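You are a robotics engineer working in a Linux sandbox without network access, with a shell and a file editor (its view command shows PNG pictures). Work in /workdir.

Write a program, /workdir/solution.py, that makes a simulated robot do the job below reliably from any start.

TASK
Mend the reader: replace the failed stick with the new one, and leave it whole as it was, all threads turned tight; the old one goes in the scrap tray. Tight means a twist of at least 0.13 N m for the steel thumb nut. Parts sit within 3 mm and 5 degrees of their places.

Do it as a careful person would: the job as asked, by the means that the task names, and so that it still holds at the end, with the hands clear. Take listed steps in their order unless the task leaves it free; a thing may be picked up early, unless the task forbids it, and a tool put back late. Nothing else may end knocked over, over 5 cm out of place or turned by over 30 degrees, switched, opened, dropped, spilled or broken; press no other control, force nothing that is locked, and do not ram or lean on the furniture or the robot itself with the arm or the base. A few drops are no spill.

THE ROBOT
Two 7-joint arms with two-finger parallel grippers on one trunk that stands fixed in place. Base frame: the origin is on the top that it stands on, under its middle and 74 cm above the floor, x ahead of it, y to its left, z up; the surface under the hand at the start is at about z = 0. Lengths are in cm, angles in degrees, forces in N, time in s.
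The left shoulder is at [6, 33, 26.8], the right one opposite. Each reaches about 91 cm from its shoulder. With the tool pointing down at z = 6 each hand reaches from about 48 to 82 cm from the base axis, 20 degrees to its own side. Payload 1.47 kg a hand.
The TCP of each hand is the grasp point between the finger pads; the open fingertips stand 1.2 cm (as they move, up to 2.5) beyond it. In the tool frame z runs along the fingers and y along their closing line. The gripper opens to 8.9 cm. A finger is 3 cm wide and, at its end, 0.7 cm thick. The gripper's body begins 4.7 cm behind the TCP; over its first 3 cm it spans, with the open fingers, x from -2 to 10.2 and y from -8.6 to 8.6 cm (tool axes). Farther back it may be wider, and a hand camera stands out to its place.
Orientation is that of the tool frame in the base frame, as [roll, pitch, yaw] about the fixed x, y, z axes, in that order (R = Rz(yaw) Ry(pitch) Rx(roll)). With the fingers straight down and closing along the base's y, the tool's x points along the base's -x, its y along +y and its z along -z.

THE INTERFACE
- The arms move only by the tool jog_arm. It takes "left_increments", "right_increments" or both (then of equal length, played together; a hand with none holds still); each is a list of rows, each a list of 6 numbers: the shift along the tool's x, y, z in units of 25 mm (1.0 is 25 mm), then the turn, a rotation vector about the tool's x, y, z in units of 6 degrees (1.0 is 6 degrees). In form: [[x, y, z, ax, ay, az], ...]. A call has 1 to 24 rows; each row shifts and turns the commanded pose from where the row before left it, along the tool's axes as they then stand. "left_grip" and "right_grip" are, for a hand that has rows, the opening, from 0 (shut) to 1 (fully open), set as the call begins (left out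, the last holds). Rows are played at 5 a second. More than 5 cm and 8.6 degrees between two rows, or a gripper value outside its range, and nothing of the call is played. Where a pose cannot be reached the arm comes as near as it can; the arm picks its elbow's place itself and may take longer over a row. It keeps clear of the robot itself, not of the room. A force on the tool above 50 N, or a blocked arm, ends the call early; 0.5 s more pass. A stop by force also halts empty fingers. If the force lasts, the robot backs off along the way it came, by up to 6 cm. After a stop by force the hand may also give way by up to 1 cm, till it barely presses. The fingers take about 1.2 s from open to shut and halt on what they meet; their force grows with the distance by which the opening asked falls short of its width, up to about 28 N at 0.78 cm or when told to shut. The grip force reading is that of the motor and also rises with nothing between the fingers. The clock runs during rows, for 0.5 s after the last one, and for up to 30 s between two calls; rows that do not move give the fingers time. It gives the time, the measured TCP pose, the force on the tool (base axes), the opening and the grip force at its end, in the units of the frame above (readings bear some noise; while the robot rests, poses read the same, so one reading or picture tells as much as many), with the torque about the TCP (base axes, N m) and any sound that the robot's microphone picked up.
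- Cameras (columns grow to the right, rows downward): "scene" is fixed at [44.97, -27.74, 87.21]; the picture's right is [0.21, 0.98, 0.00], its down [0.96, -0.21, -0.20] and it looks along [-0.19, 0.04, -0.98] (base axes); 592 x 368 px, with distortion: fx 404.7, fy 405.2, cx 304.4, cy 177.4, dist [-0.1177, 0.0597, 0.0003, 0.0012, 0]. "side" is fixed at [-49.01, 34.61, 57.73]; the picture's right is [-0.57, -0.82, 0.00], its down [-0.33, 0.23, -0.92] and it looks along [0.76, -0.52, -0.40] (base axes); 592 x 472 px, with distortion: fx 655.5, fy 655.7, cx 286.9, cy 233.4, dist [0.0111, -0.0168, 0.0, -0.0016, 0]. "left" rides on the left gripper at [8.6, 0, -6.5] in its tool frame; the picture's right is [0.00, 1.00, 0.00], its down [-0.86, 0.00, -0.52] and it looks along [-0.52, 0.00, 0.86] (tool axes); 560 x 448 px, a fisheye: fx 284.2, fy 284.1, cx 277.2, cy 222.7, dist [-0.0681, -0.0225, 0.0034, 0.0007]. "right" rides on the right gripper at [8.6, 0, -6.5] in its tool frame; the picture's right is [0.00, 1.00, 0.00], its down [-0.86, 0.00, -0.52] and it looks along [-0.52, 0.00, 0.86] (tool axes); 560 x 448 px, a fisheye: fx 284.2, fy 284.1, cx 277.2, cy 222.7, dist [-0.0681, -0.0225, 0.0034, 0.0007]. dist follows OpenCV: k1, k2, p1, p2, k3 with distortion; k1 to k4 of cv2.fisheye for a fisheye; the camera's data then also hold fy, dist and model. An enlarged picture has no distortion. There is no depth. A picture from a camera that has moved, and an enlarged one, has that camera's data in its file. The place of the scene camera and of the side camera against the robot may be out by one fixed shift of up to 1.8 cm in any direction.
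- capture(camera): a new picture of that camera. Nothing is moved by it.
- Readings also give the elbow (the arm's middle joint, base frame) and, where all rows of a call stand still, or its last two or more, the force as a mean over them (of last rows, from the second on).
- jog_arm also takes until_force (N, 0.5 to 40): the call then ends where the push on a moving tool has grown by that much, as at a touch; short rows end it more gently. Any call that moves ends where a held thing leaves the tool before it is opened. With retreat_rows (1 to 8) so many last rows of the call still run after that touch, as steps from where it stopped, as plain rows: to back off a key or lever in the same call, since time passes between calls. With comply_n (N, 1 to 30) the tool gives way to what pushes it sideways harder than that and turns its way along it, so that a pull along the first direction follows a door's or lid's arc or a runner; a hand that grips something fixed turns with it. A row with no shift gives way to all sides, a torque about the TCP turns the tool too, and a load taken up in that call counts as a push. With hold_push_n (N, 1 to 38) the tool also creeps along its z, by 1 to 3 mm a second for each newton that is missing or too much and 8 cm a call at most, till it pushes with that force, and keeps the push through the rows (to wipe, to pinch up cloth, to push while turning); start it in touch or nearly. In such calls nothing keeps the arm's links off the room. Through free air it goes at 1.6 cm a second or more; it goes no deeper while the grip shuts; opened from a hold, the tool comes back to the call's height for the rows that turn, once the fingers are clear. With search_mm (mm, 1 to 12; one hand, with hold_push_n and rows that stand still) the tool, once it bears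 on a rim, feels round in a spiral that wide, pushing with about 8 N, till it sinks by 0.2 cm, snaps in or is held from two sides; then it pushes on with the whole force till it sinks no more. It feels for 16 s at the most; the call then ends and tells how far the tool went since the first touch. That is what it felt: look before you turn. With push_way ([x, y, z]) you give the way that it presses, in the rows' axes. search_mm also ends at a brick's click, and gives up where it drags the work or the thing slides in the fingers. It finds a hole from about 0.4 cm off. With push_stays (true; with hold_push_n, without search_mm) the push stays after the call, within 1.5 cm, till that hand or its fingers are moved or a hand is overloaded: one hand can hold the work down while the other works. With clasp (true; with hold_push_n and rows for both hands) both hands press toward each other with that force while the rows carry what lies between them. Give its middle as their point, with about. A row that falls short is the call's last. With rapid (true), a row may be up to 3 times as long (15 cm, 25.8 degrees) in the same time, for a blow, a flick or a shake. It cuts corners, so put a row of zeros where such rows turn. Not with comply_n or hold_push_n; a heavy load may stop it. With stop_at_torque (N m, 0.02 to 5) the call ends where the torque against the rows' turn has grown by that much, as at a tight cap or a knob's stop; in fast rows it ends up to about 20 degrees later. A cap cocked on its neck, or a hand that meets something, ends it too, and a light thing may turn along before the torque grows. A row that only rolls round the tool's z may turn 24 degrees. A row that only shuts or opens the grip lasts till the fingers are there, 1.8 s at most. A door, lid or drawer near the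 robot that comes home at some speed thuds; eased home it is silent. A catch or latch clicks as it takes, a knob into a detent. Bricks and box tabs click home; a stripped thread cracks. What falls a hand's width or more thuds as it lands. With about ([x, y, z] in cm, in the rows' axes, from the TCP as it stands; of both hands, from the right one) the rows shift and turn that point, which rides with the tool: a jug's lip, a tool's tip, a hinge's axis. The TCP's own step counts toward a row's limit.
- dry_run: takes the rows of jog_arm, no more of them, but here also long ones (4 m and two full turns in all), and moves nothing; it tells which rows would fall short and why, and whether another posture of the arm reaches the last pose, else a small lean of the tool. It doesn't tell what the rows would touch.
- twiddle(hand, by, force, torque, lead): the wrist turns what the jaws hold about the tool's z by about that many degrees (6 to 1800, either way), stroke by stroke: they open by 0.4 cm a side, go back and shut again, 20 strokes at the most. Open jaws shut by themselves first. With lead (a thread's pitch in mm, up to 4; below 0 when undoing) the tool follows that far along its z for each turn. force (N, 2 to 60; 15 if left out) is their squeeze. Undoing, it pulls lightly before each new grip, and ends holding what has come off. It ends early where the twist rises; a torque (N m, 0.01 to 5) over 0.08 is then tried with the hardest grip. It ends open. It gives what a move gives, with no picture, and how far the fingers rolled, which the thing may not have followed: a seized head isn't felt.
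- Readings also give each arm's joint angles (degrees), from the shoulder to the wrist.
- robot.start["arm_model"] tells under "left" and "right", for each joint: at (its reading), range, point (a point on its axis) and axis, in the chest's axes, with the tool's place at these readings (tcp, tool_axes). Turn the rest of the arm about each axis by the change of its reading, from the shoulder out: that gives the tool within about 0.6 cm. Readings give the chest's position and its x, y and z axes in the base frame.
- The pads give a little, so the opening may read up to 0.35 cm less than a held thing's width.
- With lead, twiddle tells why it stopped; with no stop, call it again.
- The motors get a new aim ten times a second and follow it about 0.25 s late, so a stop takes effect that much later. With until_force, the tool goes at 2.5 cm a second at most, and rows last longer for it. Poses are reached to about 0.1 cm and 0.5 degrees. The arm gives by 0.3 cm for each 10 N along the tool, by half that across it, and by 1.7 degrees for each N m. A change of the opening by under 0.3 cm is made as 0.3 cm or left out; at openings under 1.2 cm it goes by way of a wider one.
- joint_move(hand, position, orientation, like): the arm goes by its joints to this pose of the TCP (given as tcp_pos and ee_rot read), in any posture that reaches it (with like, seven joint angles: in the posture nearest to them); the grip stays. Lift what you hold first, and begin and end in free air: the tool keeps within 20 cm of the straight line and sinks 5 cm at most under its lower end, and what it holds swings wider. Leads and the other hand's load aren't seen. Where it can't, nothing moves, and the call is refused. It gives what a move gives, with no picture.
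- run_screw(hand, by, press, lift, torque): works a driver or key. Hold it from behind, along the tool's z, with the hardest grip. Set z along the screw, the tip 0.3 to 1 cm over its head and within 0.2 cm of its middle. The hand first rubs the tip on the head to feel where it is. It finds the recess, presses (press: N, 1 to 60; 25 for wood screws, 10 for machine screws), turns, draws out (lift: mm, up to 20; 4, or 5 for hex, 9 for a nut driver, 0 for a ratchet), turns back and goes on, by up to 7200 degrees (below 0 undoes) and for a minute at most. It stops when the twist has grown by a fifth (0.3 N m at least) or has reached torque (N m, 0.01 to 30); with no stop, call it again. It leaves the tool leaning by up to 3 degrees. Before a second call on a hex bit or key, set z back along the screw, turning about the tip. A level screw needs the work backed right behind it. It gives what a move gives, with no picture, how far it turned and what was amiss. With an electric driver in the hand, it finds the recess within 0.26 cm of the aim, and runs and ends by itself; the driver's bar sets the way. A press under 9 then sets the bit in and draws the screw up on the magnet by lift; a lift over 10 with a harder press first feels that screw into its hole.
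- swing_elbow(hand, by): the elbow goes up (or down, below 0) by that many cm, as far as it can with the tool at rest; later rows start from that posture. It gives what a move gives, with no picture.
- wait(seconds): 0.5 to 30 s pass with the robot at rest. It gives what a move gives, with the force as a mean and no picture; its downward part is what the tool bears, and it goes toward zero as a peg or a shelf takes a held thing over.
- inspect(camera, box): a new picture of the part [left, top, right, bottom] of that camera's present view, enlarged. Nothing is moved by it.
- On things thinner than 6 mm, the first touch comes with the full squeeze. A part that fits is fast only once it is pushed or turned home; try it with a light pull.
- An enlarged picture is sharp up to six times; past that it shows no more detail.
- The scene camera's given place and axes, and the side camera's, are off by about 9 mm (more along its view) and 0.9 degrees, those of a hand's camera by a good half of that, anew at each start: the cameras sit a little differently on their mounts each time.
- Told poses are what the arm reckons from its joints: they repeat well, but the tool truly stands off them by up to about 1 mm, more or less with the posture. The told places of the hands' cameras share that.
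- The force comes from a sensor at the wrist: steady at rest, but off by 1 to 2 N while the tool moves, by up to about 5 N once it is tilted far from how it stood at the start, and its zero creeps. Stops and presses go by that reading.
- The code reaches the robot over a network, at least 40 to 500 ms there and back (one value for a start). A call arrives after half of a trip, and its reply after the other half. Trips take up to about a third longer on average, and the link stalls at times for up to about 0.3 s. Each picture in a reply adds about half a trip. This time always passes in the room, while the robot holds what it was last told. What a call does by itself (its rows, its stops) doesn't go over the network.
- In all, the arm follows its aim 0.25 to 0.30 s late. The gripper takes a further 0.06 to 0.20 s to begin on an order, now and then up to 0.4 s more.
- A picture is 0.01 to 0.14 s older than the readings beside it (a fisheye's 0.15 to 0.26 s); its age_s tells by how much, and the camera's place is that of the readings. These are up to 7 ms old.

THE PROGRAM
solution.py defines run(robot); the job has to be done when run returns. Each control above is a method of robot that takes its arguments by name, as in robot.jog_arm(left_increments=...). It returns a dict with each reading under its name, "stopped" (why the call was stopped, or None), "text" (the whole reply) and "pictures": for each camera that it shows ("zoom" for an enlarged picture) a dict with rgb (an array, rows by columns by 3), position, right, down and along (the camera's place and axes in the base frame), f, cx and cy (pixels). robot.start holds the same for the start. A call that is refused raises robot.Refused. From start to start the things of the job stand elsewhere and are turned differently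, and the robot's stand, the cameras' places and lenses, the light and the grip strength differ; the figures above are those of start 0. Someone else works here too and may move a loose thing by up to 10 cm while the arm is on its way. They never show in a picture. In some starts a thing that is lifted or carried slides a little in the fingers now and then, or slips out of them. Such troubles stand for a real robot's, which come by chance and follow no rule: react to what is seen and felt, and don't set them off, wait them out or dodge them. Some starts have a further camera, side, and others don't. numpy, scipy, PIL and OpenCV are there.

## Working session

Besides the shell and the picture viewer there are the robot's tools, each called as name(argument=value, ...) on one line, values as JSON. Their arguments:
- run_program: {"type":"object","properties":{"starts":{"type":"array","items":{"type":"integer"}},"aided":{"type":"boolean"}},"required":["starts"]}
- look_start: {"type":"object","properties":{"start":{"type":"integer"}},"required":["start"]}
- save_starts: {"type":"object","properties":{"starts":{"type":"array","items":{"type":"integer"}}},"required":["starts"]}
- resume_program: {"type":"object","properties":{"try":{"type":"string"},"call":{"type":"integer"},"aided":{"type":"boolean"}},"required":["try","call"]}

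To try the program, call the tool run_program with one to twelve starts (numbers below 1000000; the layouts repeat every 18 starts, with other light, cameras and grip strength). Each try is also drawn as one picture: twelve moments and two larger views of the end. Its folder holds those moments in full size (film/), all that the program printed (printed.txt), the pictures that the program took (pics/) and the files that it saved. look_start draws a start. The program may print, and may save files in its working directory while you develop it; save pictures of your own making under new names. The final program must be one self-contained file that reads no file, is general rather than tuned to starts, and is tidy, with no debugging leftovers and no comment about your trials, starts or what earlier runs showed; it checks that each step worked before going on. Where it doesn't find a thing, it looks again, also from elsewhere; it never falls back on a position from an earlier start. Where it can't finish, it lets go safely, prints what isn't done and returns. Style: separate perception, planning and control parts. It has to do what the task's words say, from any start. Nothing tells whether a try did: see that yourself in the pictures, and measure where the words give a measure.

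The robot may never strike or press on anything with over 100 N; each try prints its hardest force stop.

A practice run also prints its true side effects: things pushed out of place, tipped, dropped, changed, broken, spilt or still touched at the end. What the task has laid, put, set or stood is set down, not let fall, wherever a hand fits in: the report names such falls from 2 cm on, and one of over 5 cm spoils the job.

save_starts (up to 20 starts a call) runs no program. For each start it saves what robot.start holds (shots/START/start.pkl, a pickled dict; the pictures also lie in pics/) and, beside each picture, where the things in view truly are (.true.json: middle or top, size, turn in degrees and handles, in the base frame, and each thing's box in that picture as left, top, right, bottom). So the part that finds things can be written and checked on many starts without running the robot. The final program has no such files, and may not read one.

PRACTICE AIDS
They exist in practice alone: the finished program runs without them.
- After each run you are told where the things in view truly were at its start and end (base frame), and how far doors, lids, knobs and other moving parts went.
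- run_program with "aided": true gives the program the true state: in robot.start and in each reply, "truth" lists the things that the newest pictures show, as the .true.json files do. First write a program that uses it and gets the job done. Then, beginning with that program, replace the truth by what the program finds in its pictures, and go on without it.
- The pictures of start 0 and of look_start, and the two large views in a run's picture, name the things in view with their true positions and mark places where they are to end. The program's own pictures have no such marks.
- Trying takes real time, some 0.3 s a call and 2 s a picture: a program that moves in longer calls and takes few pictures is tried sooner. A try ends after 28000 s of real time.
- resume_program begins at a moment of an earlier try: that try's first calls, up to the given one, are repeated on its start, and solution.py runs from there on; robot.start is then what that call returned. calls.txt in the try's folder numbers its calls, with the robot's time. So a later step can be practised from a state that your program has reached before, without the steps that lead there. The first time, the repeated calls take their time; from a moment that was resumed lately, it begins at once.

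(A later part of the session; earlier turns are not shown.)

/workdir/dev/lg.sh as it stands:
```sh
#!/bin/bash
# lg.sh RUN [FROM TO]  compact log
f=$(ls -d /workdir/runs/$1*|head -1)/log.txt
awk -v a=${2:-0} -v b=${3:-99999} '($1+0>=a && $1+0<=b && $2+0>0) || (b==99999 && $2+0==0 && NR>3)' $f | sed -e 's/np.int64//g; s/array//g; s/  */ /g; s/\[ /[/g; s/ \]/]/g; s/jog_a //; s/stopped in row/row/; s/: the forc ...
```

```bash
cd /workdir && dev/lg.sh 033_start33 18 31 | cut -c1-230; echo; dev/lg.sh 033_start32 359 392 | cut -c1-250
```

```text
 18 39.0 ROUTE ('right', ([33.43, -35.44, 14.]), 'top 14.0 cost 0.0')
 18 39.0 APPROACH (([-4., -35., -1., 130., -1., 85., -59.]), '0.0')
 19 43.5 r 14 [3.15 -4.98 -0.01 0.03 0.04 -49.95] -> [33.4, -35.38, 14.03] [-179.7, -0.1, 54.9] F [-0.1, -0.3, 0.1] T [0.04, -0.02, 0.0] w 8.88 q [0 -33 -5 162 -3 51 -58] 
 20 43.5 MOUNT 5 [-0.07 0.17 -0.29 -0.18 0.2 -0.5] miss 0.28 [25.43 -34.78 0] 46.45 ERR [-0.16 0.02 -0.05] yaw 0.4 tilt 0
 20 43.5 ROUTE ('right', ([-22.58, -49.51, 34.]), 'top 34.0 cost 3.9')
 20 43.5 APPROACH (([-150., -29., 0., 126., 0., 83., 0]), '0.0')
 20 43.5 ROUTE ('right', ([35.89, -35.6 , 34.]), 'top 34.0 cost 0.0')
 21 48.0 r 14 [1.29 2.06 -20 -0.09 -0.03 0.03] -> [35.87, -35.58, 33.99] [-179.7, -0.1, 54.9] F [-0.1, 0.2, 0.1] T [-0.04, -0.01, 0.0] w 8.88 q [-1 -35 -3 130 -2 85 -58] 
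 22 51.7 joint r 1 [0 0 0 0 0 0] -> [-22.62, -49.45, 34.02] [180.0, 0.1, -150.1] F [0.0, 0.2, 0.0] T [-0.03, 0.0, 0.0] w 8.88 q [-146 -29 -4 125 -2 83 2] 
 22 51.7 ROUTE ('right', ([-22.58, -49.51, 34.]), 'top 34.0 cost 0.0')
 22 51.7 ROUTE ('left', ([23.23, -27.09, 20]), 'top 34.0 cost 10.8')
 22 51.7 APPROACH (([75., 0., -1., 98., 0., 82., -105.]), '1.3')
 22 51.7 ROUTE ('left', ([-22.54, 49.46, 34.]), 'top 34.0 cost 0.0')
 23 57.5 joint l 1 [0 0 0 0 0 0] -> [19.21, -13.1, 33.97] [-179.9, -0.1, -179.0] F [-0.1, 0.6, -0.1] T [-0.07, -0.01, 0.01] w 8.88 q [62 0 12 98 0 81 -105] 
 23 57.5 ROUTE ('left', ([23.23, -27.09, 20]), 'top 34.0 cost 8.0')
 24 59.9 l 14 [-3.77 -14.01 14. -0.03 -0.03 0] -> [21.6, -21.65, 25.46] [180.0, -0.1, -179.0] F [-0.1, -0.2, -0.1] T [0.02, 0.01, 0.0] w 8.88 q [64 19 13 89 -4 73 -102] 
 24 59.9 ROUTE ('left', ([23.23, -27.09, 20]), 'top 25.5 cost 1.3')
 24 59.9 APPROACH (([70., 0., 4., 98., -0., 82., -105.]), '1.3')
 24 59.9 ROUTE ('left', ([19.18, -13.17, 34.]), 'top 34.0 cost 0.5')
 25 62.8 l 9 [2.28 8.53 -8.54 0 -0.1 0] -> [19.23, -13.16, 33.95] [-179.9, -0.1, -179.0] F [0.1, 0.0, 0.0] T [0.0, 0.03, -0.01] w 8.88 q [61 0 13 98 0 81 -105] 
 26 63.8 joint l 1 [0 0 0 0 0 0] -> [19.23, -13.16, 33.94] [-179.9, -0.1, -179.0] F [0.2, -0.1, 0.0] T [0.0, 0.05, 0.0] w 8.88 q [61 0 13 98 0 81 -105] 
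 26 63.8 ROUTE ('left', ([23.23, -27.09, 20]), 'top 33.9 cost 8.0')
 27 66.3 l 14 [-3.77 -14. 13.99 -0.03 -0.03 0] -> [21.7, -21.66, 25.42] [180.0, -0.1, -179.0] F [0.2, 0.1, -0.2] T [-0.01, 0.03, -0.01] w 8.88 q [62 19 14 89 -5 73 -102] 
 27 66.3 ROUTE ('left', ([23.23, -27.09, 20]), 'top 25.4 cost 1.3')
 27 66.3 APPROACH (([74., 0., 0., 98., -0., 82., -105.]), '1.3')
 27 66.3 ROUTE ('left', ([19.25, -13.14, 34.]), 'top 34.0 cost 0.4')
 28 69.1 l 9 [2.31 8.56 -8.58 0 -0.1 0] -> [19.2, -13.12, 33.95] [-179.9, -0.1, -179.0] F [0.0, -0.3, 0.1] T [0.05, 0.0, 0.0] w 8.88 q [59 0 15 98 0 81 -105] 
 29 70.2 joint l 1 [0 0 0 0 0 0] -> [19.21, -13.12, 33.94] [-179.9, -0.1, -179.0] F [0.0, -0.2, 0.1] T [0.03, 0.02, 0.0] w 8.88 q [59 0 15 98 0 81 -105] 
 29 70.2 ROUTE ('left', ([23.23, -27.09, 20]), 'top 33.9 cost 8.0')
 30 72.7 l 14 [-3.77 -14.01 13.99 -0.03 -0.03 0] -> [21.62, -21.57, 25.52] [180.0, -0.1, -179.0] F [0.1, 0.1, 0.1] T [-0.02, 0.03, 0.0] w 8.88 q [61 19 16 89 -5 73 -102] 
 30 72.7 PRINT Could not find the reader, the new stick and the tray: the left arm finds no way there.
 30 72.7 Traceback (most recent call last):
 31 73.8 l 2 [0 0 0 0 0 0] -> [21.62, -21.57, 25.51] [-179.9, -0.1, -179.0] F [0.1, 0.1, 0.3] T [-0.01, 0.02, 0.0] w 8.88 

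 359 648.0 RATE reader right 0.93 [30.45 2.11 0] yaw -106.5 moved [0 0 0 0 -0.04 0] ERR [0.05 0.01 -0.05] yaw -0.5 tilt 0
 359 648.0 LOCATE True
 359 648.0 ===== 8 pull the plug
 359 648.0 CHOOSE_PAIR ('right', 200, 5) cpu 3.7
 360 655.0 r 1 [0 0 0 0 0 0] grip=0.0 -> [30.43, 2.1, 12.01] [180.0, -0.3, 28.7] F [-0.1, -0.4, -0.5] T [0.08, -0.01, 0.01] w 0.0 
 360 655.0 ROUTE ('right', ([30.35, -2.81, 9.94]), 'top 12.0 cost 0.1')
 360 655.0 APPROACH (([44., -15., 8., 114., 2., 81., 124.]), '0.1')
 361 660.4 r 23 [1.64 4.18 1.44 22.87 -27.14 96.45] -> [30.41, -2.85, 9.92] [179.8, 27.1, -71.4] F [-0.5, -1.3, -0.4] T [0.21, -0.05, -0.05] w 0.0 q [22 -7 20 151 52 35 71] 
 362 660.4 RATE reader right 0.90 [30.48 2.1 0.02] yaw -106.5 moved [0 0.03 0.02 -0.04 -0.02 -0.02] ERR [0.08 0 -0.03] yaw -0.5 tilt 0
 362 660.4 LOCATE True
 363 662.9 l 1 [0 0 0 0 0 0] grip=2.6 -> [-22.62, 49.51, 33.95] [-179.9, 0.2, 150.0] F [0.9, 0.2, 0.3] T [-0.03, 0.14, 0.0] w 2.64 
 363 662.9 ROUTE ('left', ([32.37, 8.45, 9.97]), 'top 39.0 cost 33.0')
 363 662.9 APPROACH (([35., -22., 8., 120., 3., 82., 115.]), '1.7')
 363 662.9 ROUTE ('left', ([-22.62, 49.51, 34.]), 'top 34.0 cost 0.0')
 364 667.5 joint l 1 [0 0 0 0 0 0] -> [31.93, 7.01, 33.96] [180.0, -0.1, 73.7] F [0.2, 0.2, 0.4] T [-0.03, 0.04, 0.0] w 2.64 q [33 -22 10 120 4 82 115] 
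 364 667.5 ROUTE ('left', ([32.37, 8.45, 9.97]), 'top 34.0 cost 1.7')
 365 671.1 l 14 [4.19 0.02 23.62 0.06 -15.05 0.06] -> [32.38, 8.48, 9.96] [179.9, 14.9, 73.4] F [0.6, 0.2, 0.3] T [-0.01, 0.09, -0.02] w 2.64 q [35 -11 3 154 26 34 90] 
 366 671.1 RATE reader left 0.92 [30.41 2.09 0.03] yaw -106.4 moved [0.03 -0.06 0.03 -0.01 -0.11 0.15] ERR [0.01 0 -0.02] yaw -0.4 tilt 0
 366 671.1 LOCATE True
 367 674.5 r 11 [-0.33 -0.01 4.85 0.06 0.01 0.06] force=6 -> [29.59, -0.47, 5.77] [179.8, 27.1, -71.4] F [-0.5, -1.3, -0.2] T [0.2, -0.06, -0.07] w 0.0 q [25 4 23 149 59 26 66] 
 368 676.7 r 9 [0.5 0 0.98 0.06 0.03 0.04] force=4 -> [29.61, -0.47, 5.08] [179.8, 27.0, -71.4] F [-0.9, -1.6, 0.7] T [0.18, -0.04, -0.05] w 0.0 STOP row 8 (right hand) touch
 369 678.0 r 3 [0.15 0.02 0.24 0 0 0] -> [29.63, -0.45, 5.07] [179.9, 27.0, -71.4] F [-1.5, -3.9, 7.5] T [0.09, -0.01, -0.03] w 0.0 
 370 679.3 r 3 [0.17 0.04 0.22 0 0 0] -> [29.62, -0.46, 5.06] [-179.9, 27.1, -71.4] F [-4.7, -3.2, 15.3] T [0.06, 0.07, -0.11] w 0.0 
 371 680.7 r 3 [0.16 0.1 0.21 0 0 0] -> [29.62, -0.47, 5.06] [-179.7, 27.2, -71.3] F [-4.2, -3.7, 19.3] T [0.08, 0.01, -0.1] w 0.0 
 372 682.0 r 3 [0.18 0.13 0.18 0 0 0] -> [29.61, -0.47, 5.06] [-179.5, 27.3, -71.3] F [-4.7, -3.1, 23.5] T [0.08, 0.05, -0.08] w 0.0 
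 373 683.3 r 3 [0.15 0.16 0.13 0 0 0] -> [29.6, -0.49, 5.05] [-179.2, 27.4, -71.1] F [-3.2, -1.1, 26.0] T [0.11, 0.03, -0.09] w 0.0 
 374 684.6 r 3 [0.09 0.11 0.09 0 0 0] -> [29.6, -0.49, 5.05] [-179.0, 27.5, -71.0] F [-2.9, -0.1, 27.7] T [0.16, 0.05, -0.08] w 0.0 
 375 685.9 r 3 [0.05 0.1 0.06 0 0 0] -> [29.59, -0.5, 5.05] [-178.8, 27.5, -70.9] F [-1.6, 0.2, 28.7] T [0.18, 0.01, -0.04] w 0.0 
 376 687.2 r 3 [0.04 0.06 0.04 0 0 0] -> [29.59, -0.5, 5.05] [-178.8, 27.5, -70.9] F [-2.6, 0.0, 31.4] T [0.12, 0.0, -0.05] w 0.0 
 377 688.5 r 3 [0 0.09 -0.02 0 0 0] -> [29.58, -0.5, 5.05] [-178.6, 27.5, -70.8] F [-0.4, 0.9, 30.0] T [0.17, -0.05, -0.01] w 0.0 
 377 688.5 BEAR (True, [('left', ([0.5, 0.1, 0.2])), ('right', ([0.1, 2.2, 30.2]))])
 378 688.5 RATE reader left 0.95 [30.41 2.1 0.01] yaw -106.4 moved [-0.01 0 0.01 -0.01 -0.1 -0.01] ERR [0.02 0 -0.04] yaw -0.4 tilt 0
 378 688.5 LOCATE True
 379 691.2 l 8 [-0.01 -0.08 3.12 -0.03 -0.11 -0.15] force=6 -> [31.99, 7.72, 6.92] [179.9, 14.9, 73.4] F [0.6, 0.0, 0.3] T [0.01, 0.1, -0.02] w 2.64 
 380 693.3 l 7 [-0.01 0.02 2.39 0.02 -0.06 -0.06] force=5 -> [31.88, 7.13, 4.59] [179.8, 14.9, 73.4] F [0.6, 0.0, 0.2] T [0.01, 0.1, -0.02] w 2.64 
 380 693.3 COME_DOWN True
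 381 694.9 l 1 [0 0 0 0 0 0] grip=0.47 -> [31.87, 7.15, 4.6] [179.8, 14.9, 73.4] F [0.3, 0.0, 0.2] T [0.0, 0.08, -0.03] w 1.48 
 381 694.9 CLOSE_ON True
 381 694.9 JOIN_IN True
 382 696.1 l 3 [-0.04 0 -0.14 0 0 0] -> [31.86, 7.15, 4.6] [179.8, 14.8, 73.4] F [1.3, -0.3, -3.1] T [0.02, 0.06, -0.02] w 1.48 
 383 697.5 l 3 [-0.04 0 -0.14 0 0 0] -> [31.86, 7.14, 4.61] [179.7, 14.7, 73.4] F [3.1, -1.4, -8.9] T [0.04, 0.0, 0.0] w 1.48 
 384 698.8 l 3 [-0.04 0 -0.14 0 0 0] -> [31.85, 7.14, 4.61] [179.7, 14.7, 73.4] F [4.2, -2.2, -11.5] T [0.05, -0.02, 0.0] w 1.48 
 385 700.1 l 3 [-0.04 0 -0.14 0 0 0] -> [31.78, 7.18, 4.6] [179.8, 14.8, 73.6] F [4.4, -3.1, -15.5] T [0.1, -0.05, 0.04] w 1.48 
 386 701.4 l 3 [-0.04 0 -0.14 0 0 0] -> [31.71, 7.2, 4.62] [-180.0, 14.8, 73.6] F [3.3, -2.7, -16.7] T [0.13, -0.02, 0.02] w 1.48 
 387 702.9 l 3 [-0.04 0 -0.14 0 0 0] -> [31.97, 6.97, 5.34] [179.6, 14.9, 73.4] F [-0.4, 1.3, 13.0] T [-0.12, 0.19, -0.04] w 1.52 HEARD pop STOP row 3 (right hand): the force on the tool passed its limit at 50 N (the readings are 
 387 702.9 URGE (True, [('left', ([-1. , 1.3, 12.7])), ('right', ([0.1, 2.2, 30.2]))])
 388 704.8 l 6 [-0.08 -0.14 -0.87 0.2 0 0] force=8 -> [31.63, 7.31, 5.57] [180.0, 14.7, 73.6] F [0.5, -0.1, 0.0] T [0.01, 0.09, -0.02] w 1.48 
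 389 706.3 l 4 [0.24 -0.28 0.59 0.15 0.2 -0.19] -> [31.51, 7.39, 5.33] [-179.8, 14.9, 73.7] F [0.6, 0.8, 8.6] T [-0.03, 0.09, -0.01] w 1.48 
 390 708.4 r 7 [-0.96 -0.78 -1.12 1.33 -0.51 -0.53] -> [30.1, 0.03, 6.55] [-177.1, 28.2, -69.9] F [-0.2, -1.2, -0.3] T [0.2, -0.02, -0.04] w 0.0 
 391 710.7 r 8 [-0.93 -0.62 -9.15 1.08 -0.73 -0.77] -> [31.4, -3.36, 15.08] [-175.7, 28.7, -69.3] F [-0.2, -1.1, -0.3] T [0.19, -0.03, -0.04] w 0.0 q [20 -16 19 151 50 42 72] 
 391 710.7 PRINT Could not pull the plug: the right arm did not get there (out of reach).
 391 710.7 Traceback (most recent call last):
 391 710.7 ROUTE ('left', ([42.25, -19.89, 7.08]), 'top 8.7 cost 14.9')
 391 710.7 APPROACH (([-28., 17., 94., 98., -17., 84., 142.]), '4.5')
 391 710.7 ROUTE ('left', ([31.51, 7.39, 34.]), 'top 34.0 cost 0.0')
 392 716.5 l 24 [-4.23 -0.19 -28.03 -0.02 14.7 -0.12] -> [31.43, 7.42, 33.42] [-179.7, -0.2, 73.8] F [0.6, -0.2, 0.1] T [0.02, 0.09, 0.0] w 1.48 q [31 -23 11 122 4 82 115] 
```

```bash
cd /workdir && grep -n "passed its limit" runs/033*/log.txt | cut -c1-330; dev/lg.sh 033_start25 582 700 | grep -v -E "ROUTE|APPROACH|LOCATE" | cut -c1-215 | head -150
```

```text
runs/033_start25/log.txt:532: 398  712.7   jog_a l 3 [ 0.   -0.   -0.14  0.    0.    0.  ] -> [34.91, 0.41, 5.12] [-179.7, -0.2, 116.3] F [0.1, 0.3, 0.5] T [-0.07, 0.02, 0.01] w 1.48  HEARD pop STOP stopped in row 3 (right hand): the force on the tool passed its limit at 68 N (the readings are from after the
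runs/033_start32/log.txt:528: 387  702.9   jog_a l 3 [-0.04 -0.   -0.14  0.    0.    0.  ] -> [31.97, 6.97, 5.34] [179.6, 14.9, 73.4] F [-0.4, 1.3, 13.0] T [-0.12, 0.19, -0.04] w 1.52  HEARD pop STOP stopped in row 3 (right hand): the force on the tool passed its limit at 50 N (the readings are from after the
 582 1058.8 RATE reader left 0.92 [36.97 -3.71 0.02] yaw -63.3 moved [0 0 0.02 0.03 0.06 -0.01] ERR [-0.03 -0.01 -0.03] yaw -0.3 tilt 0
 582 1058.8 ===== 13 push the plug in
 582 1058.8 CHOOSE_VISIT ('left', (66))
 583 1062.5 l 1 [0 0 0 0 0 0] grip=2.6 -> [37.21, -4.37, 12.17] [180.0, -1.3, 116.5] F [-0.2, 0.5, 0.3] T [-0.09, -0.02, -0.01] w 2.6 
 584 1065.6 l 11 [15.58 -2.9 4.08 -0.34 -1.3 30.13] -> [30.43, 10.4, 8.3] [180.0, 0.0, 86.4] F [-0.2, 0.3, 0.3] T [-0.06, -0.02, 0.0] w 2.6 q [69 -12 -27 156 -9 36 136] 
 585 1065.6 RATE first nut left 0.96 [30.49 10.87 0] yaw 116.4 moved [0.08 -0.04 0 0 0 0] ERR [0.09 -0.03 -0.05] yaw 81.4 tilt 0
 586 1067.7 l 6 [0.1 0 2.09 0 0 0] force=6 -> [30.46, 10.51, 6.27] [180.0, 0.0, 86.4] F [-0.3, 0.7, 0.4] T [-0.13, -0.05, 0.01] w 2.6 
 587 1070.0 l 8 [0 0 2.42 0 0 0] force=5 -> [30.51, 10.54, 3.75] [180.0, 0.0, 86.4] F [-0.3, 0.6, 0.5] T [-0.12, -0.05, 0.0] w 2.6 
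 587 1070.0 COME_DOWN True
 588 1071.5 l 1 [0 0 0 0 0 0] grip=0.47 -> [30.51, 10.54, 3.75] [180.0, 0.0, 86.4] F [0.0, 0.6, 0.6] T [-0.13, 0.0, 0.01] w 1.48 
 588 1071.5 CLOSE_ON True
 589 1074.2 l 10 [0.01 0.02 -2.17 0 0 -0.01] force=9 -> [30.41, 10.51, 5.98] [180.0, 0.0, 86.4] F [-0.2, 0.7, 0.2] T [-0.13, -0.03, 0.0] w 1.48 
 590 1079.9 l 24 [-1.9 5.57 -2.42 0.04 -0.02 87.34] -> [33.25, 4.71, 8.38] [-180.0, -0.1, -0.8] F [-0.3, 0.6, 0.4] T [-0.11, -0.05, -0.01] w 1.48 q [78 0 -32 144 0 36 46] 
 591 1084.1 l 18 [3.49 2.83 1.08 0.06 0.01 62.38] -> [34.95, 0.28, 7.26] [-179.9, 0.1, -63.3] F [-0.3, 0.5, 0.4] T [-0.1, -0.04, 0.0] w 1.48 q [79 10 -30 135 8 37 -21] 
 592 1084.1 RATE reader left 1.00 [36.96 -3.75 0] yaw -63.4 moved [0.04 -0.03 0 0.04 0.01 -0.04] ERR [-0.04 -0.06 -0.05] yaw -0.4 tilt 0
 593 1084.1 REFIT plug on left True rating 0.86 moved [-0.11 -0.01 -0.17 0.01 -2.79 0] ERR [-0.06 0.09 -0.14] yaw -32.3 tilt 0
 594 1086.3 l 4 [0.35 0.02 1.79 -0.04 -2.74 0.07] -> [34.96, 0.04, 5.48] [180.0, 2.7, -63.3] F [-0.2, 0.6, 0.3] T [-0.11, -0.03, 0.0] w 1.48 
 595 1088.7 l 11 [0.04 0 0.83 0 0 0] force=4.5 -> [35.01, 0.04, 5.09] [180.0, 2.7, -63.3] F [-0.1, 0.6, 0.5] T [-0.12, -0.01, 0.01] w 1.48 STOP row 9 (left hand) touch
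 596 1089.9 wait ([-0.4, 0.7, 0.5], [-0.12, -0.05, 0.01]) ([0.3, 0.4, -0.4], [-0.08, 0.04, 0.01]) 
 597 1094.4 l 19 [0.01 0 0.2 0 0 0] -> [34.99, 0.09, 4.87] [180.0, 2.7, -63.3] F [0.1, 1.1, 0.5] T [-0.09, -0.01, 0.01] w 1.48 
 598 1095.5 l 2 [-0.05 0 0.02 0 0 0] -> [34.99, 0.08, 4.87] [180.0, 2.7, -63.3] F [-0.3, 2.1, 0.3] T [-0.09, -0.03, 0.01] w 1.48 
 599 1097.0 l 4 [0.01 0 0.22 0 0 0] force=4.5 -> [35.01, 0.1, 4.71] [180.0, 2.7, -63.3] F [-0.2, 0.8, 0.9] T [-0.06, 0.0, 0.0] w 1.48 
 599 1097.0 THREAD_ON True
 600 1098.3 l 3 [0.01 0 0.14 0 0 0] -> [35.0, 0.16, 4.59] [180.0, 2.7, -63.3] F [-0.4, 1.1, 0.4] T [-0.09, -0.03, 0.0] w 1.48 
 601 1099.6 l 3 [0.01 0 0.14 0 0 0] -> [35.01, 0.16, 4.46] [180.0, 2.6, -63.3] F [-0.7, 1.4, 2.6] T [-0.11, -0.07, 0.0] w 1.48 
 602 1100.9 l 3 [0.01 0 0.14 0 0 0] -> [34.99, 0.16, 4.46] [-179.9, 2.5, -63.3] F [-0.2, 1.9, 5.2] T [-0.08, -0.07, 0.0] w 1.48 
 603 1102.2 l 3 [0.01 0 0.14 0 0 0] -> [35.02, 0.15, 4.45] [180.0, 2.6, -63.3] F [-1.8, 3.2, 8.3] T [-0.09, -0.02, 0.0] w 1.48 
 604 1103.5 l 3 [0.01 0 0.14 0 0 0] -> [35.01, 0.14, 4.44] [-180.0, 2.5, -63.2] F [-1.8, 4.1, 10.3] T [-0.11, -0.08, 0.0] w 1.48 
 605 1104.8 l 3 [0.01 0 0.14 0 0 0] -> [35.02, 0.14, 4.43] [180.0, 2.4, -63.2] F [-2.9, 6.0, 15.1] T [-0.09, -0.02, 0.0] w 1.48 
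 606 1106.1 l 3 [0.01 0 0.14 0 0 0] -> [35.03, 0.15, 4.42] [180.0, 2.3, -63.3] F [-3.6, 5.4, 17.0] T [-0.1, -0.05, 0.0] w 1.48 
 607 1107.3 l 3 [0.01 0 0.14 0 0 0] -> [35.03, 0.14, 4.42] [180.0, 2.4, -63.3] F [-4.2, 6.0, 18.9] T [-0.04, 0.0, 0.0] w 1.48 
 608 1108.7 l 3 [0.01 0 0.14 0 0 0] -> [35.02, 0.13, 4.36] [179.9, 2.4, -63.3] F [-5.4, 7.4, 23.5] T [0.0, 0.03, 0.0] w 1.48 
 609 1109.9 l 3 [0.01 0 0.14 0 0 0] -> [35.05, 0.11, 4.3] [179.9, 2.4, -63.3] F [-5.3, 7.5, 23.9] T [0.01, 0.05, 0.0] w 1.48 
 610 1111.2 l 3 [0.01 0 0.14 0 0 0] -> [35.06, 0.1, 4.23] [179.9, 2.4, -63.3] F [-5.8, 8.0, 25.7] T [0.01, 0.05, 0.0] w 1.48 
 611 1112.5 l 3 [0.01 0 0.14 0 0 0] -> [35.06, 0.1, 4.22] [179.9, 2.4, -63.3] F [-7.2, 9.9, 29.6] T [-0.01, 0.04, 0.0] w 1.48 
 612 1113.8 l 3 [0.01 0 0.14 0 0 0] -> [35.06, 0.1, 4.2] [179.9, 2.4, -63.3] F [-7.9, 10.7, 32.1] T [0.02, 0.07, 0.0] w 1.48 
 613 1115.1 l 3 [0.01 0 0.14 0 0 0] -> [35.07, 0.1, 4.19] [179.8, 2.2, -63.3] F [-9.0, 10.9, 36.0] T [-0.02, 0.07, -0.01] w 1.48 
 614 1116.4 l 3 [0.01 0 0.14 0 0 0] -> [35.07, 0.1, 4.18] [179.8, 2.2, -63.3] F [-10.1, 11.9, 38.9] T [-0.02, 0.05, -0.01] w 1.48 
 614 1116.4 URGE (np.False_, [('left', ([-9.9, 11.3, 38.6]))])
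 615 1118.5 l 7 [-0.03 -0.07 -1.62 -0.2 0.5 0] -> [34.96, 0.13, 4.24] [180.0, 2.0, -63.4] F [1.6, -1.3, 0.5] T [-0.16, -0.09, 0.0] w 1.48 
 616 1120.0 l 4 [-0.01 0 -0.26 0 0 0] -> [34.96, 0.2, 4.43] [180.0, 2.1, -63.3] F [0.2, -1.3, 0.0] T [-0.17, -0.03, 0.0] w 1.48 
 617 1121.1 l 2 [0.01 0 0.26 0 0 0] -> [35.0, 0.21, 4.23] [180.0, 2.2, -63.3] F [0.2, 0.2, 0.8] T [-0.16, -0.05, 0.01] w 1.48 
 617 1121.1 PUSH_PLUG False
 618 1122.4 l 3 [-0.1 0 -2.5 0 0 0] -> [34.99, 0.26, 6.71] [180.0, 2.2, -63.3] F [-0.2, 0.4, 0.4] T [-0.09, -0.01, -0.01] w 1.48 
 618 1122.4 MOVE_PART False cpu 1.5
 619 1124.5 l 6 [0.09 0.02 -0.75 0.1 -0.61 0.06] -> [35.0, 0.15, 7.4] [179.8, 2.8, -63.4] F [-0.4, 0.4, 0.7] T [-0.08, -0.05, 0.01] w 1.48 
 620 1124.5 RATE reader left 1.00 [36.92 -3.72 -0.02] yaw -63.4 moved [-0.05 -0.03 -0.02 -0.01 0.01 -0.01] ERR [0.02 -0.02 -0.07] yaw -0.4 tilt 0
 621 1124.5 REFIT plug on left True rating 0.82 moved [-0.08 0 0.21 0 -0.7 0] ERR [-0.11 0.14 -0.09] yaw -35.4 tilt 2
 622 1126.7 l 4 [0.22 0.02 2.17 0.01 -0.7 0] -> [35.07, 0.03, 5.3] [-180.0, 3.4, -63.4] F [-0.2, 0.5, 0.4] T [-0.1, -0.02, 0.01] w 1.48 
 623 1129.0 l 11 [0.05 0 0.89 0 0 0] force=4.5 -> [35.09, 0.11, 4.77] [-180.0, 3.4, -63.4] F [-0.3, 0.8, 0.9] T [-0.1, -0.02, 0.01] w 1.48 STOP row 9 (left hand) touch
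 624 1130.3 wait ([-0.6, 3.3, 1.7], [-0.07, -0.02, 0.02]) ([0.3, 0.5, -0.5], [-0.1, 0.04, 0.01]) 
 625 1134.8 l 19 [0.01 0 0.2 0 0 0] -> [35.05, 0.06, 4.56] [179.8, 3.7, -63.5] F [-1.3, 1.7, 0.2] T [-0.11, -0.01, 0.01] w 1.48 
 626 1135.9 l 2 [0.03 0.06 0.01 -0.19 -0.3 0.1] -> [35.05, 0.05, 4.56] [179.9, 3.8, -63.4] F [-1.4, 3.3, 1.2] T [-0.06, 0.01, 0.01] w 1.48 
 627 1137.2 l 3 [0.01 0 0.15 0 0 0] force=4.5 -> [35.02, 0.06, 4.46] [179.9, 3.8, -63.4] F [-1.5, 3.6, 2.0] T [-0.04, 0.01, 0.01] w 1.48 
 627 1137.2 THREAD_ON True
 628 1138.4 l 3 [0.01 0 0.14 0 0 0] -> [35.02, 0.04, 4.27] [179.9, 3.6, -63.5] F [-0.8, 1.7, 1.0] T [-0.08, -0.02, 0.0] w 1.48 
 629 1139.7 l 3 [0.01 0 0.14 0 0 0] -> [35.02, 0.04, 4.25] [179.9, 3.6, -63.5] F [-0.8, 1.8, 3.1] T [-0.11, -0.01, 0.0] w 1.48 
 630 1141.0 l 3 [0.01 0 0.14 0 0 0] -> [35.02, 0.04, 4.25] [179.9, 3.5, -63.5] F [-1.7, 2.8, 5.6] T [-0.09, -0.02, 0.0] w 1.48 
 631 1142.3 l 3 [0.01 0 0.14 0 0 0] -> [35.02, 0.04, 4.24] [179.8, 3.5, -63.5] F [-3.2, 4.8, 10.7] T [-0.1, 0.02, -0.01] w 1.48 
 632 1143.6 l 3 [0.01 0 0.14 0 0 0] -> [35.02, 0.04, 4.23] [179.9, 3.4, -63.4] F [-2.4, 5.3, 12.6] T [-0.09, -0.01, 0.01] w 1.48 
 633 1144.9 l 3 [0.01 0 0.14 0 0 0] -> [35.02, 0.04, 4.23] [179.9, 3.4, -63.4] F [-3.3, 6.1, 15.0] T [-0.06, -0.03, 0.0] w 1.48 
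 634 1146.2 l 3 [0.01 0 0.14 0 0 0] -> [35.02, 0.03, 4.22] [179.8, 3.3, -63.4] F [-4.7, 8.4, 20.1] T [-0.1, 0.02, -0.01] w 1.48 
 635 1147.5 l 3 [0.01 0 0.14 0 0 0] -> [35.03, 0.02, 4.22] [179.8, 3.3, -63.4] F [-5.4, 9.2, 22.3] T [-0.09, 0.02, -0.01] w 1.48 
 636 1148.8 l 3 [0.01 0 0.14 0 0 0] -> [35.04, 0.03, 4.22] [179.8, 3.3, -63.4] F [-7.4, 11.3, 27.6] T [-0.09, 0.02, -0.01] w 1.48 
 637 1150.1 l 3 [0.01 0 0.14 0 0 0] -> [35.04, 0.03, 4.22] [179.8, 3.2, -63.4] F [-8.1, 12.1, 30.1] T [-0.06, 0.03, -0.01] w 1.48 
 638 1151.4 l 3 [0.01 0 0.14 0 0 0] -> [35.04, 0.03, 4.22] [179.8, 3.1, -63.4] F [-8.7, 11.4, 31.4] T [-0.09, 0.04, 0.0] w 1.48 
 639 1152.7 l 3 [0.01 0 0.14 0 0 0] -> [35.04, 0.03, 4.21] [179.8, 3.1, -63.4] F [-10.3, 13.1, 36.6] T [-0.06, 0.07, -0.01] w 1.48 
 640 1154.0 l 3 [0.01 0 0.14 0 0 0] -> [35.05, 0.03, 4.21] [179.8, 3.1, -63.4] F [-11.1, 14.1, 39.0] T [-0.05, 0.08, -0.02] w 1.48 
 640 1154.0 URGE (np.False_, [('left', ([-10.9, 13.6, 38.6]))])
 641 1156.0 l 7 [-0.06 0.01 -1.61 -0.03 0.63 -0.07] -> [34.96, 0.06, 4.23] [179.8, 2.9, -63.4] F [1.2, 1.2, 0.9] T [-0.08, -0.06, 0.0] w 1.48 
 642 1157.5 l 4 [-0.01 0 -0.26 0 0 0] -> [34.96, 0.05, 4.48] [179.7, 2.9, -63.4] F [0.2, 0.4, 0.3] T [-0.09, 0.0, 0.0] w 1.48 
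 643 1158.6 l 2 [0.01 0 0.26 0 0 0] -> [34.97, 0.05, 4.25] [179.7, 2.9, -63.4] F [-0.3, 0.8, 1.4] T [-0.14, -0.02, 0.01] w 1.48 
 643 1158.6 PUSH_PLUG False
 644 1159.9 l 3 [-0.13 0.01 -2.5 0 0 0] -> [34.95, 0.07, 6.78] [179.7, 2.9, -63.4] F [-0.3, 0.5, 0.3] T [-0.1, -0.04, 0.0] w 1.48 
 644 1159.9 MOVE_PART False
 645 1162.0 l 6 [0.05 -0.04 -0.47 0.24 -0.53 -0.03] -> [35.06, 0.05, 7.21] [-179.8, 3.8, -63.3] F [0.0, 0.6, 0.4] T [-0.13, 0.01, 0.01] w 1.48 
 646 1162.0 RATE reader left 0.99 [36.96 -3.78 0] yaw -63.0 moved [0.07 0.01 0 0.01 -0.02 0.35] ERR [0.06 0.02 -0.05] yaw -0.0 tilt 0
 647 1162.0 REFIT plug on left True rating 0.84 moved [0 0 0.01 0 -0.42 0] ERR [-0.06 0.08 -0.07] yaw -36.3 tilt 3
 648 1164.2 l 4 [0.22 0.02 1.93 -0.07 -0.29 -0.33] -> [35.07, -0.04, 5.24] [179.7, 4.0, -63.4] F [-0.5, 0.5, 0.4] T [-0.11, -0.07, 0.0] w 1.48 
 649 1166.7 l 11 [0.06 0 0.82 0 0 0] force=4.5 -> [35.02, -0.04, 4.76] [179.7, 4.0, -63.4] F [-0.1, 0.6, 0.6] T [-0.11, -0.01, 0.01] w 1.48 STOP row 10 (left hand) touch
 650 1168.0 wait ([-0.1, 0.8, 0.5], [-0.14, -0.01, 0.01]) ([0.3, 0.5, -0.3], [-0.11, 0.04, 0.01]) 
 651 1172.5 l 19 [0.01 0 0.2 0 0 0] -> [35.02, -0.08, 4.55] [179.7, 4.0, -63.4] F [-0.2, 0.7, 0.5] T [-0.12, -0.01, 0.0] w 1.48 
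 652 1173.5 l 2 [0.04 0.02 0.01 0 0 0] -> [35.02, -0.09, 4.54] [179.8, 4.2, -63.3] F [-0.6, 2.9, 1.1] T [-0.06, -0.02, 0.01] w 1.48 
 653 1174.8 l 3 [0.01 0 0.13 0 0 0] force=4.5 -> [35.04, -0.09, 4.44] [179.7, 4.1, -63.4] F [-0.5, 1.4, 0.8] T [-0.06, 0.03, 0.0] w 1.48 
 653 1174.8 THREAD_ON True
 654 1176.1 l 3 [0.01 0 0.14 0 0 0] -> [35.01, -0.1, 4.29] [179.7, 4.1, -63.3] F [-0.7, 3.4, 0.9] T [-0.1, 0.0, 0.01] w 1.48 
 655 1177.4 l 3 [0.01 0 0.14 0 0 0] -> [35.02, -0.1, 4.26] [179.8, 4.1, -63.3] F [-1.4, 4.4, 3.5] T [-0.1, 0.02, 0.01] w 1.48 
 656 1178.7 l 3 [0.01 0 0.14 0 0 0] -> [35.02, -0.1, 4.25] [179.7, 4.1, -63.3] F [-2.4, 5.6, 6.2] T [-0.1, 0.02, 0.01] w 1.48 
 657 1180.0 l 3 [0.01 0 0.14 0 0 0] -> [35.03, -0.1, 4.24] [179.6, 4.1, -63.4] F [-5.8, 7.4, 11.9] T [-0.06, 0.05, -0.01] w 1.48 
 658 1181.3 l 3 [0.01 0 0.14 0 0 0] -> [35.03, -0.1, 4.24] [179.7, 4.0, -63.3] F [-5.0, 8.3, 13.7] T [-0.06, 0.05, 0.01] w 1.48 
 659 1182.6 l 3 [0.01 0 0.14 0 0 0] -> [35.03, -0.11, 4.23] [179.7, 4.0, -63.3] F [-5.8, 9.5, 16.4] T [-0.09, 0.07, 0.01] w 1.48 
 660 1184.0 l 3 [0.01 0 0.14 0 0 0] -> [35.04, -0.11, 4.23] [179.7, 3.9, -63.3] F [-7.4, 11.2, 21.2] T [-0.06, 0.08, 0.0] w 1.48 
 661 1185.2 l 3 [0.01 0 0.14 0 0 0] -> [35.04, -0.11, 4.22] [179.7, 3.9, -63.3] F [-8.3, 12.3, 23.5] T [-0.08, 0.07, -0.01] w 1.48 
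 662 1186.5 l 3 [0.01 0 0.14 0 0 0] -> [35.05, -0.11, 4.22] [179.6, 3.8, -63.4] F [-8.7, 11.6, 25.5] T [-0.12, 0.1, 0.0] w 1.48 
 663 1187.8 l 3 [0.01 0 0.14 0 0 0] -> [35.05, -0.11, 4.21] [179.6, 3.7, -63.4] F [-10.7, 13.5, 30.2] T [-0.1, 0.08, 0.0] w 1.48 
 664 1189.1 l 3 [0.01 0 0.14 0 0 0] -> [35.06, -0.11, 4.21] [179.6, 3.7, -63.4] F [-11.5, 14.5, 32.8] T [-0.11, 0.08, -0.02] w 1.48 
 665 1190.4 l 3 [0.01 0 0.14 0 0 0] -> [35.06, -0.11, 4.21] [179.5, 3.7, -63.4] F [-12.3, 15.2, 35.2] T [-0.08, 0.1, -0.04] w 1.48 
 666 1191.7 l 3 [0.01 0 0.14 0 0 0] -> [35.07, -0.11, 4.21] [179.5, 3.7, -63.4] F [-14.2, 17.2, 40.1] T [-0.08, 0.1, -0.04] w 1.48 
 666 1191.7 URGE (np.False_, [('left', ([-13.7, 16.7, 39.7]))])
 667 1193.8 l 7 [-0.06 -0.02 -1.6 -0.2 0.33 0] -> [35.05, -0.1, 4.27] [179.7, 3.8, -63.4] F [-1.4, 2.3, 1.6] T [-0.14, -0.01, 0.01] w 1.48 
 668 1195.3 l 4 [-0.02 0 -0.26 0 0 0] -> [35.04, -0.14, 4.47] [179.7, 3.9, -63.4] F [-0.8, 2.5, 0.6] T [-0.03, 0.02, -0.01] w 1.48 
 669 1196.4 l 2 [0.02 0 0.26 0 0 0] -> [35.05, -0.12, 4.29] [179.7, 3.8, -63.4] F [-0.7, 1.7, 0.9] T [-0.1, -0.04, -0.01] w 1.48 
 669 1196.4 PUSH_PLUG False
 670 1197.7 l 3 [-0.16 0.02 -2.49 0 0 0] -> [35.03, -0.2, 6.71] [179.7, 3.8, -63.4] F [-0.2, 0.6, 0.1] T [-0.11, -0.02, 0.0] w 1.48 
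 670 1197.7 MOVE_PART False
 671 1199.7 l 6 [-0.09 -0.05 -0.48 0.34 -0.1 -0.38] -> [35.08, -0.0, 7.21] [-179.9, 3.6, -62.9] F [-0.3, 0.6, 0.1] T [-0.12, -0.04, -0.01] w 1.48 
 672 1199.7 RATE reader left 0.99 [36.96 -3.94 -0.02] yaw -62.9 moved [0.14 -0.07 -0.02 -0.05 0 0.14] ERR [-0.04 -0.04 -0.07] yaw 0.1 tilt 0
 673 1199.7 REFIT plug on left True rating 0.86 moved [0 0 0.01 0 -0.23 0] ERR [-0.04 0.12 -0.06] yaw -36.9 tilt 2
 674 1201.9 l 4 [0.31 0.09 1.95 -0.09 -0.34 -0.1] -> [35.06, -0.26, 5.28] [179.9, 4.2, -62.9] F [-0.2, 0.6, 0.3] T [-0.13, -0.03, 0.0] w 1.48 
 675 1204.3 l 11 [0.06 0 0.88 0 0 0] force=4.5 -> [35.04, -0.25, 4.73] [179.9, 4.2, -62.9] F [0.0, 0.7, 0.0] T [-0.11, -0.01, -0.01] w 1.48 STOP row 9 (left hand) touch
 676 1205.5 wait ([-0.2, 0.6, 0.2], [-0.1, -0.03, -0.01]) ([0.2, 0.6, -0.4], [-0.11, 0.02, 0.0]) 
 677 1210.0 l 19 [0.01 0 0.2 0 0 0] -> [35.11, -0.24, 4.53] [179.9, 4.3, -62.9] F [-1.2, 1.3, 0.1] T [-0.07, 0.0, -0.01] w 1.48 
 678 1211.1 l 2 [0.02 -0.07 0 0 -0.1 0] -> [35.12, -0.24, 4.53] [179.9, 4.4, -62.9] F [-1.7, 2.0, -0.2] T [-0.07, 0.02, 0.0] w 1.48 
 679 1212.4 l 3 [0.01 0 0.13 0 0 0] force=4.5 -> [35.13, -0.24, 4.5] [179.8, 4.4, -63.0] F [-3.3, 2.4, 2.3] T [-0.04, 0.08, 0.0] w 1.48 
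 679 1212.4 THREAD_ON True
 680 1213.7 l 3 [0.01 0 0.14 0 0 0] -> [35.11, -0.22, 4.3] [179.9, 4.3, -62.9] F [-1.4, 1.9, 0.7] T [-0.11, -0.01, 0.0] w 1.48 
 681 1215.0 l 3 [0.01 0 0.14 0 0 0] -> [35.13, -0.22, 4.28] [179.8, 4.3, -63.0] F [-3.3, 2.2, 2.8] T [-0.08, 0.02, -0.02] w 1.48 
 682 1216.4 l 3 [0.01 0 0.14 0 0 0] -> [35.13, -0.23, 4.27] [179.8, 4.4, -63.0] F [-4.7, 5.2, 6.2] T [-0.08, 0.01, -0.01] w 1.48 
 683 1217.7 l 3 [0.01 0 0.14 0 0 0] -> [35.13, -0.23, 4.25] [179.8, 4.3, -63.0] F [-6.5, 7.3, 11.4] T [-0.07, 0.04, -0.03] w 1.48 
 684 1219.0 l 3 [0.01 0 0.14 0 0 0] -> [35.14, -0.23, 4.25] [179.8, 4.3, -63.0] F [-7.4, 8.3, 13.9] T [-0.07, 0.03, -0.02] w 1.48 
 685 1220.2 l 3 [0.01 0 0.14 0 0 0] -> [35.12, -0.23, 4.24] [179.8, 4.3, -63.0] F [-7.9, 9.1, 16.3] T [-0.06, 0.09, -0.02] w 1.48 
 686 1221.5 l 3 [0.01 0 0.14 0 0 0] -> [35.13, -0.24, 4.24] [179.7, 4.2, -63.0] F [-9.7, 11.1, 21.2] T [-0.07, 0.1, -0.02] w 1.48 
 687 1222.8 l 3 [0.01 0 0.14 0 0 0] -> [35.13, -0.24, 4.24] [179.7, 4.2, -62.9] F [-10.6, 12.1, 24.0] T [-0.09, 0.1, -0.02] w 1.48 
 688 1224.1 l 3 [0.01 0 0.14 0 0 0] -> [35.14, -0.24, 4.23] [179.7, 4.2, -62.9] F [-12.5, 13.8, 29.0] T [-0.04, 0.09, -0.01] w 1.48 
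 689 1225.4 l 3 [0.01 0 0.14 0 0 0] -> [35.14, -0.24, 4.23] [179.7, 4.1, -62.9] F [-13.2, 14.7, 31.4] T [-0.05, 0.13, -0.02] w 1.48 
 690 1226.7 l 3 [0.01 0 0.14 0 0 0] -> [35.15, -0.25, 4.23] [179.7, 4.1, -62.9] F [-14.3, 15.7, 33.8] T [-0.04, 0.1, -0.02] w 1.48 
 691 1228.0 l 3 [0.01 0 0.14 0 0 0] -> [35.15, -0.25, 4.22] [179.7, 4.1, -62.9] F [-15.9, 17.7, 38.6] T [-0.05, 0.13, -0.02] w 1.48 
 691 1228.0 URGE (np.False_, [('left', ([-15.7, 17.1, 38.3]))])
 692 1229.9 l 6 [-0.08 -0.02 -1.47 -0.17 0.23 -0.03] -> [35.15, -0.27, 4.27] [179.8, 4.3, -62.9] F [-4.2, 4.2, 4.1] T [-0.1, 0.05, 0.01] w 1.48 
 693 1231.4 l 4 [-0.02 0 -0.26 0 0 0] -> [35.15, -0.22, 4.41] [179.8, 4.5, -62.9] F [-2.7, 2.6, 0.1] T [-0.07, 0.06, -0.01] w 1.48 
 694 1232.5 l 2 [0.02 0 0.26 0 0 0] -> [35.16, -0.23, 4.28] [179.8, 4.4, -62.9] F [-4.0, 3.9, 3.7] T [-0.08, 0.05, -0.02] w 1.48 
 694 1232.5 PUSH_PLUG True
 695 1234.2 l 1 [0 0 0 0 0 0] grip=2.6 -> [35.15, -0.21, 4.29] [179.9, 4.3, -62.9] F [0.2, 0.6, 0.2] T [-0.12, 0.03, -0.01] w 2.55 
 696 1235.8 l 5 [-0.34 0.02 -4.49 0 0 0] -> [35.26, -0.36, 8.7] [179.9, 4.2, -62.9] F [-0.1, 0.3, 0.0] T [-0.07, -0.01, 0.0] w 2.55 
 697 1235.8 RATE reader left 0.91 [37.04 -4.02 -0.01] yaw -62.9 moved [0.11 0.04 -0.01 0.03 0 0] ERR [0.04 -0.02 -0.06] yaw 0.1 tilt 0
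 698 1235.8 REFIT plug on reader True rating 0.96 moved [-0.1 0.03 0 0 0 0] ERR [-0.09 0.12 -0.07] yaw -39.9 tilt 0
 698 1235.8 CONFIRM True
 698 1235.8 MOVE_PART True
 698 1235.8 ===== 14 put the heat sink on
 698 1235.8 CHOOSE_VISIT ('left', (3))
 699 1238.5 l 1 [0 0 0 0 0 0] grip=6.0 -> [35.25, -0.36, 8.67] [179.9, 4.3, -62.9] F [-0.3, 0.5, 0.4] T [-0.09, -0.05, -0.01] w 5.95 
 700 1241.5 l 11 [-12.47 10 2.18 0.68 4.13 15.48] -> [21.4, 7.82, 6.96] [180.0, -0.1, -78.1] F [0.0, 0.8, 0.1] T [-0.14, 0.02, -0.01] w 5.95 q [72 -16 -16 164 -8 32 -14] 
```

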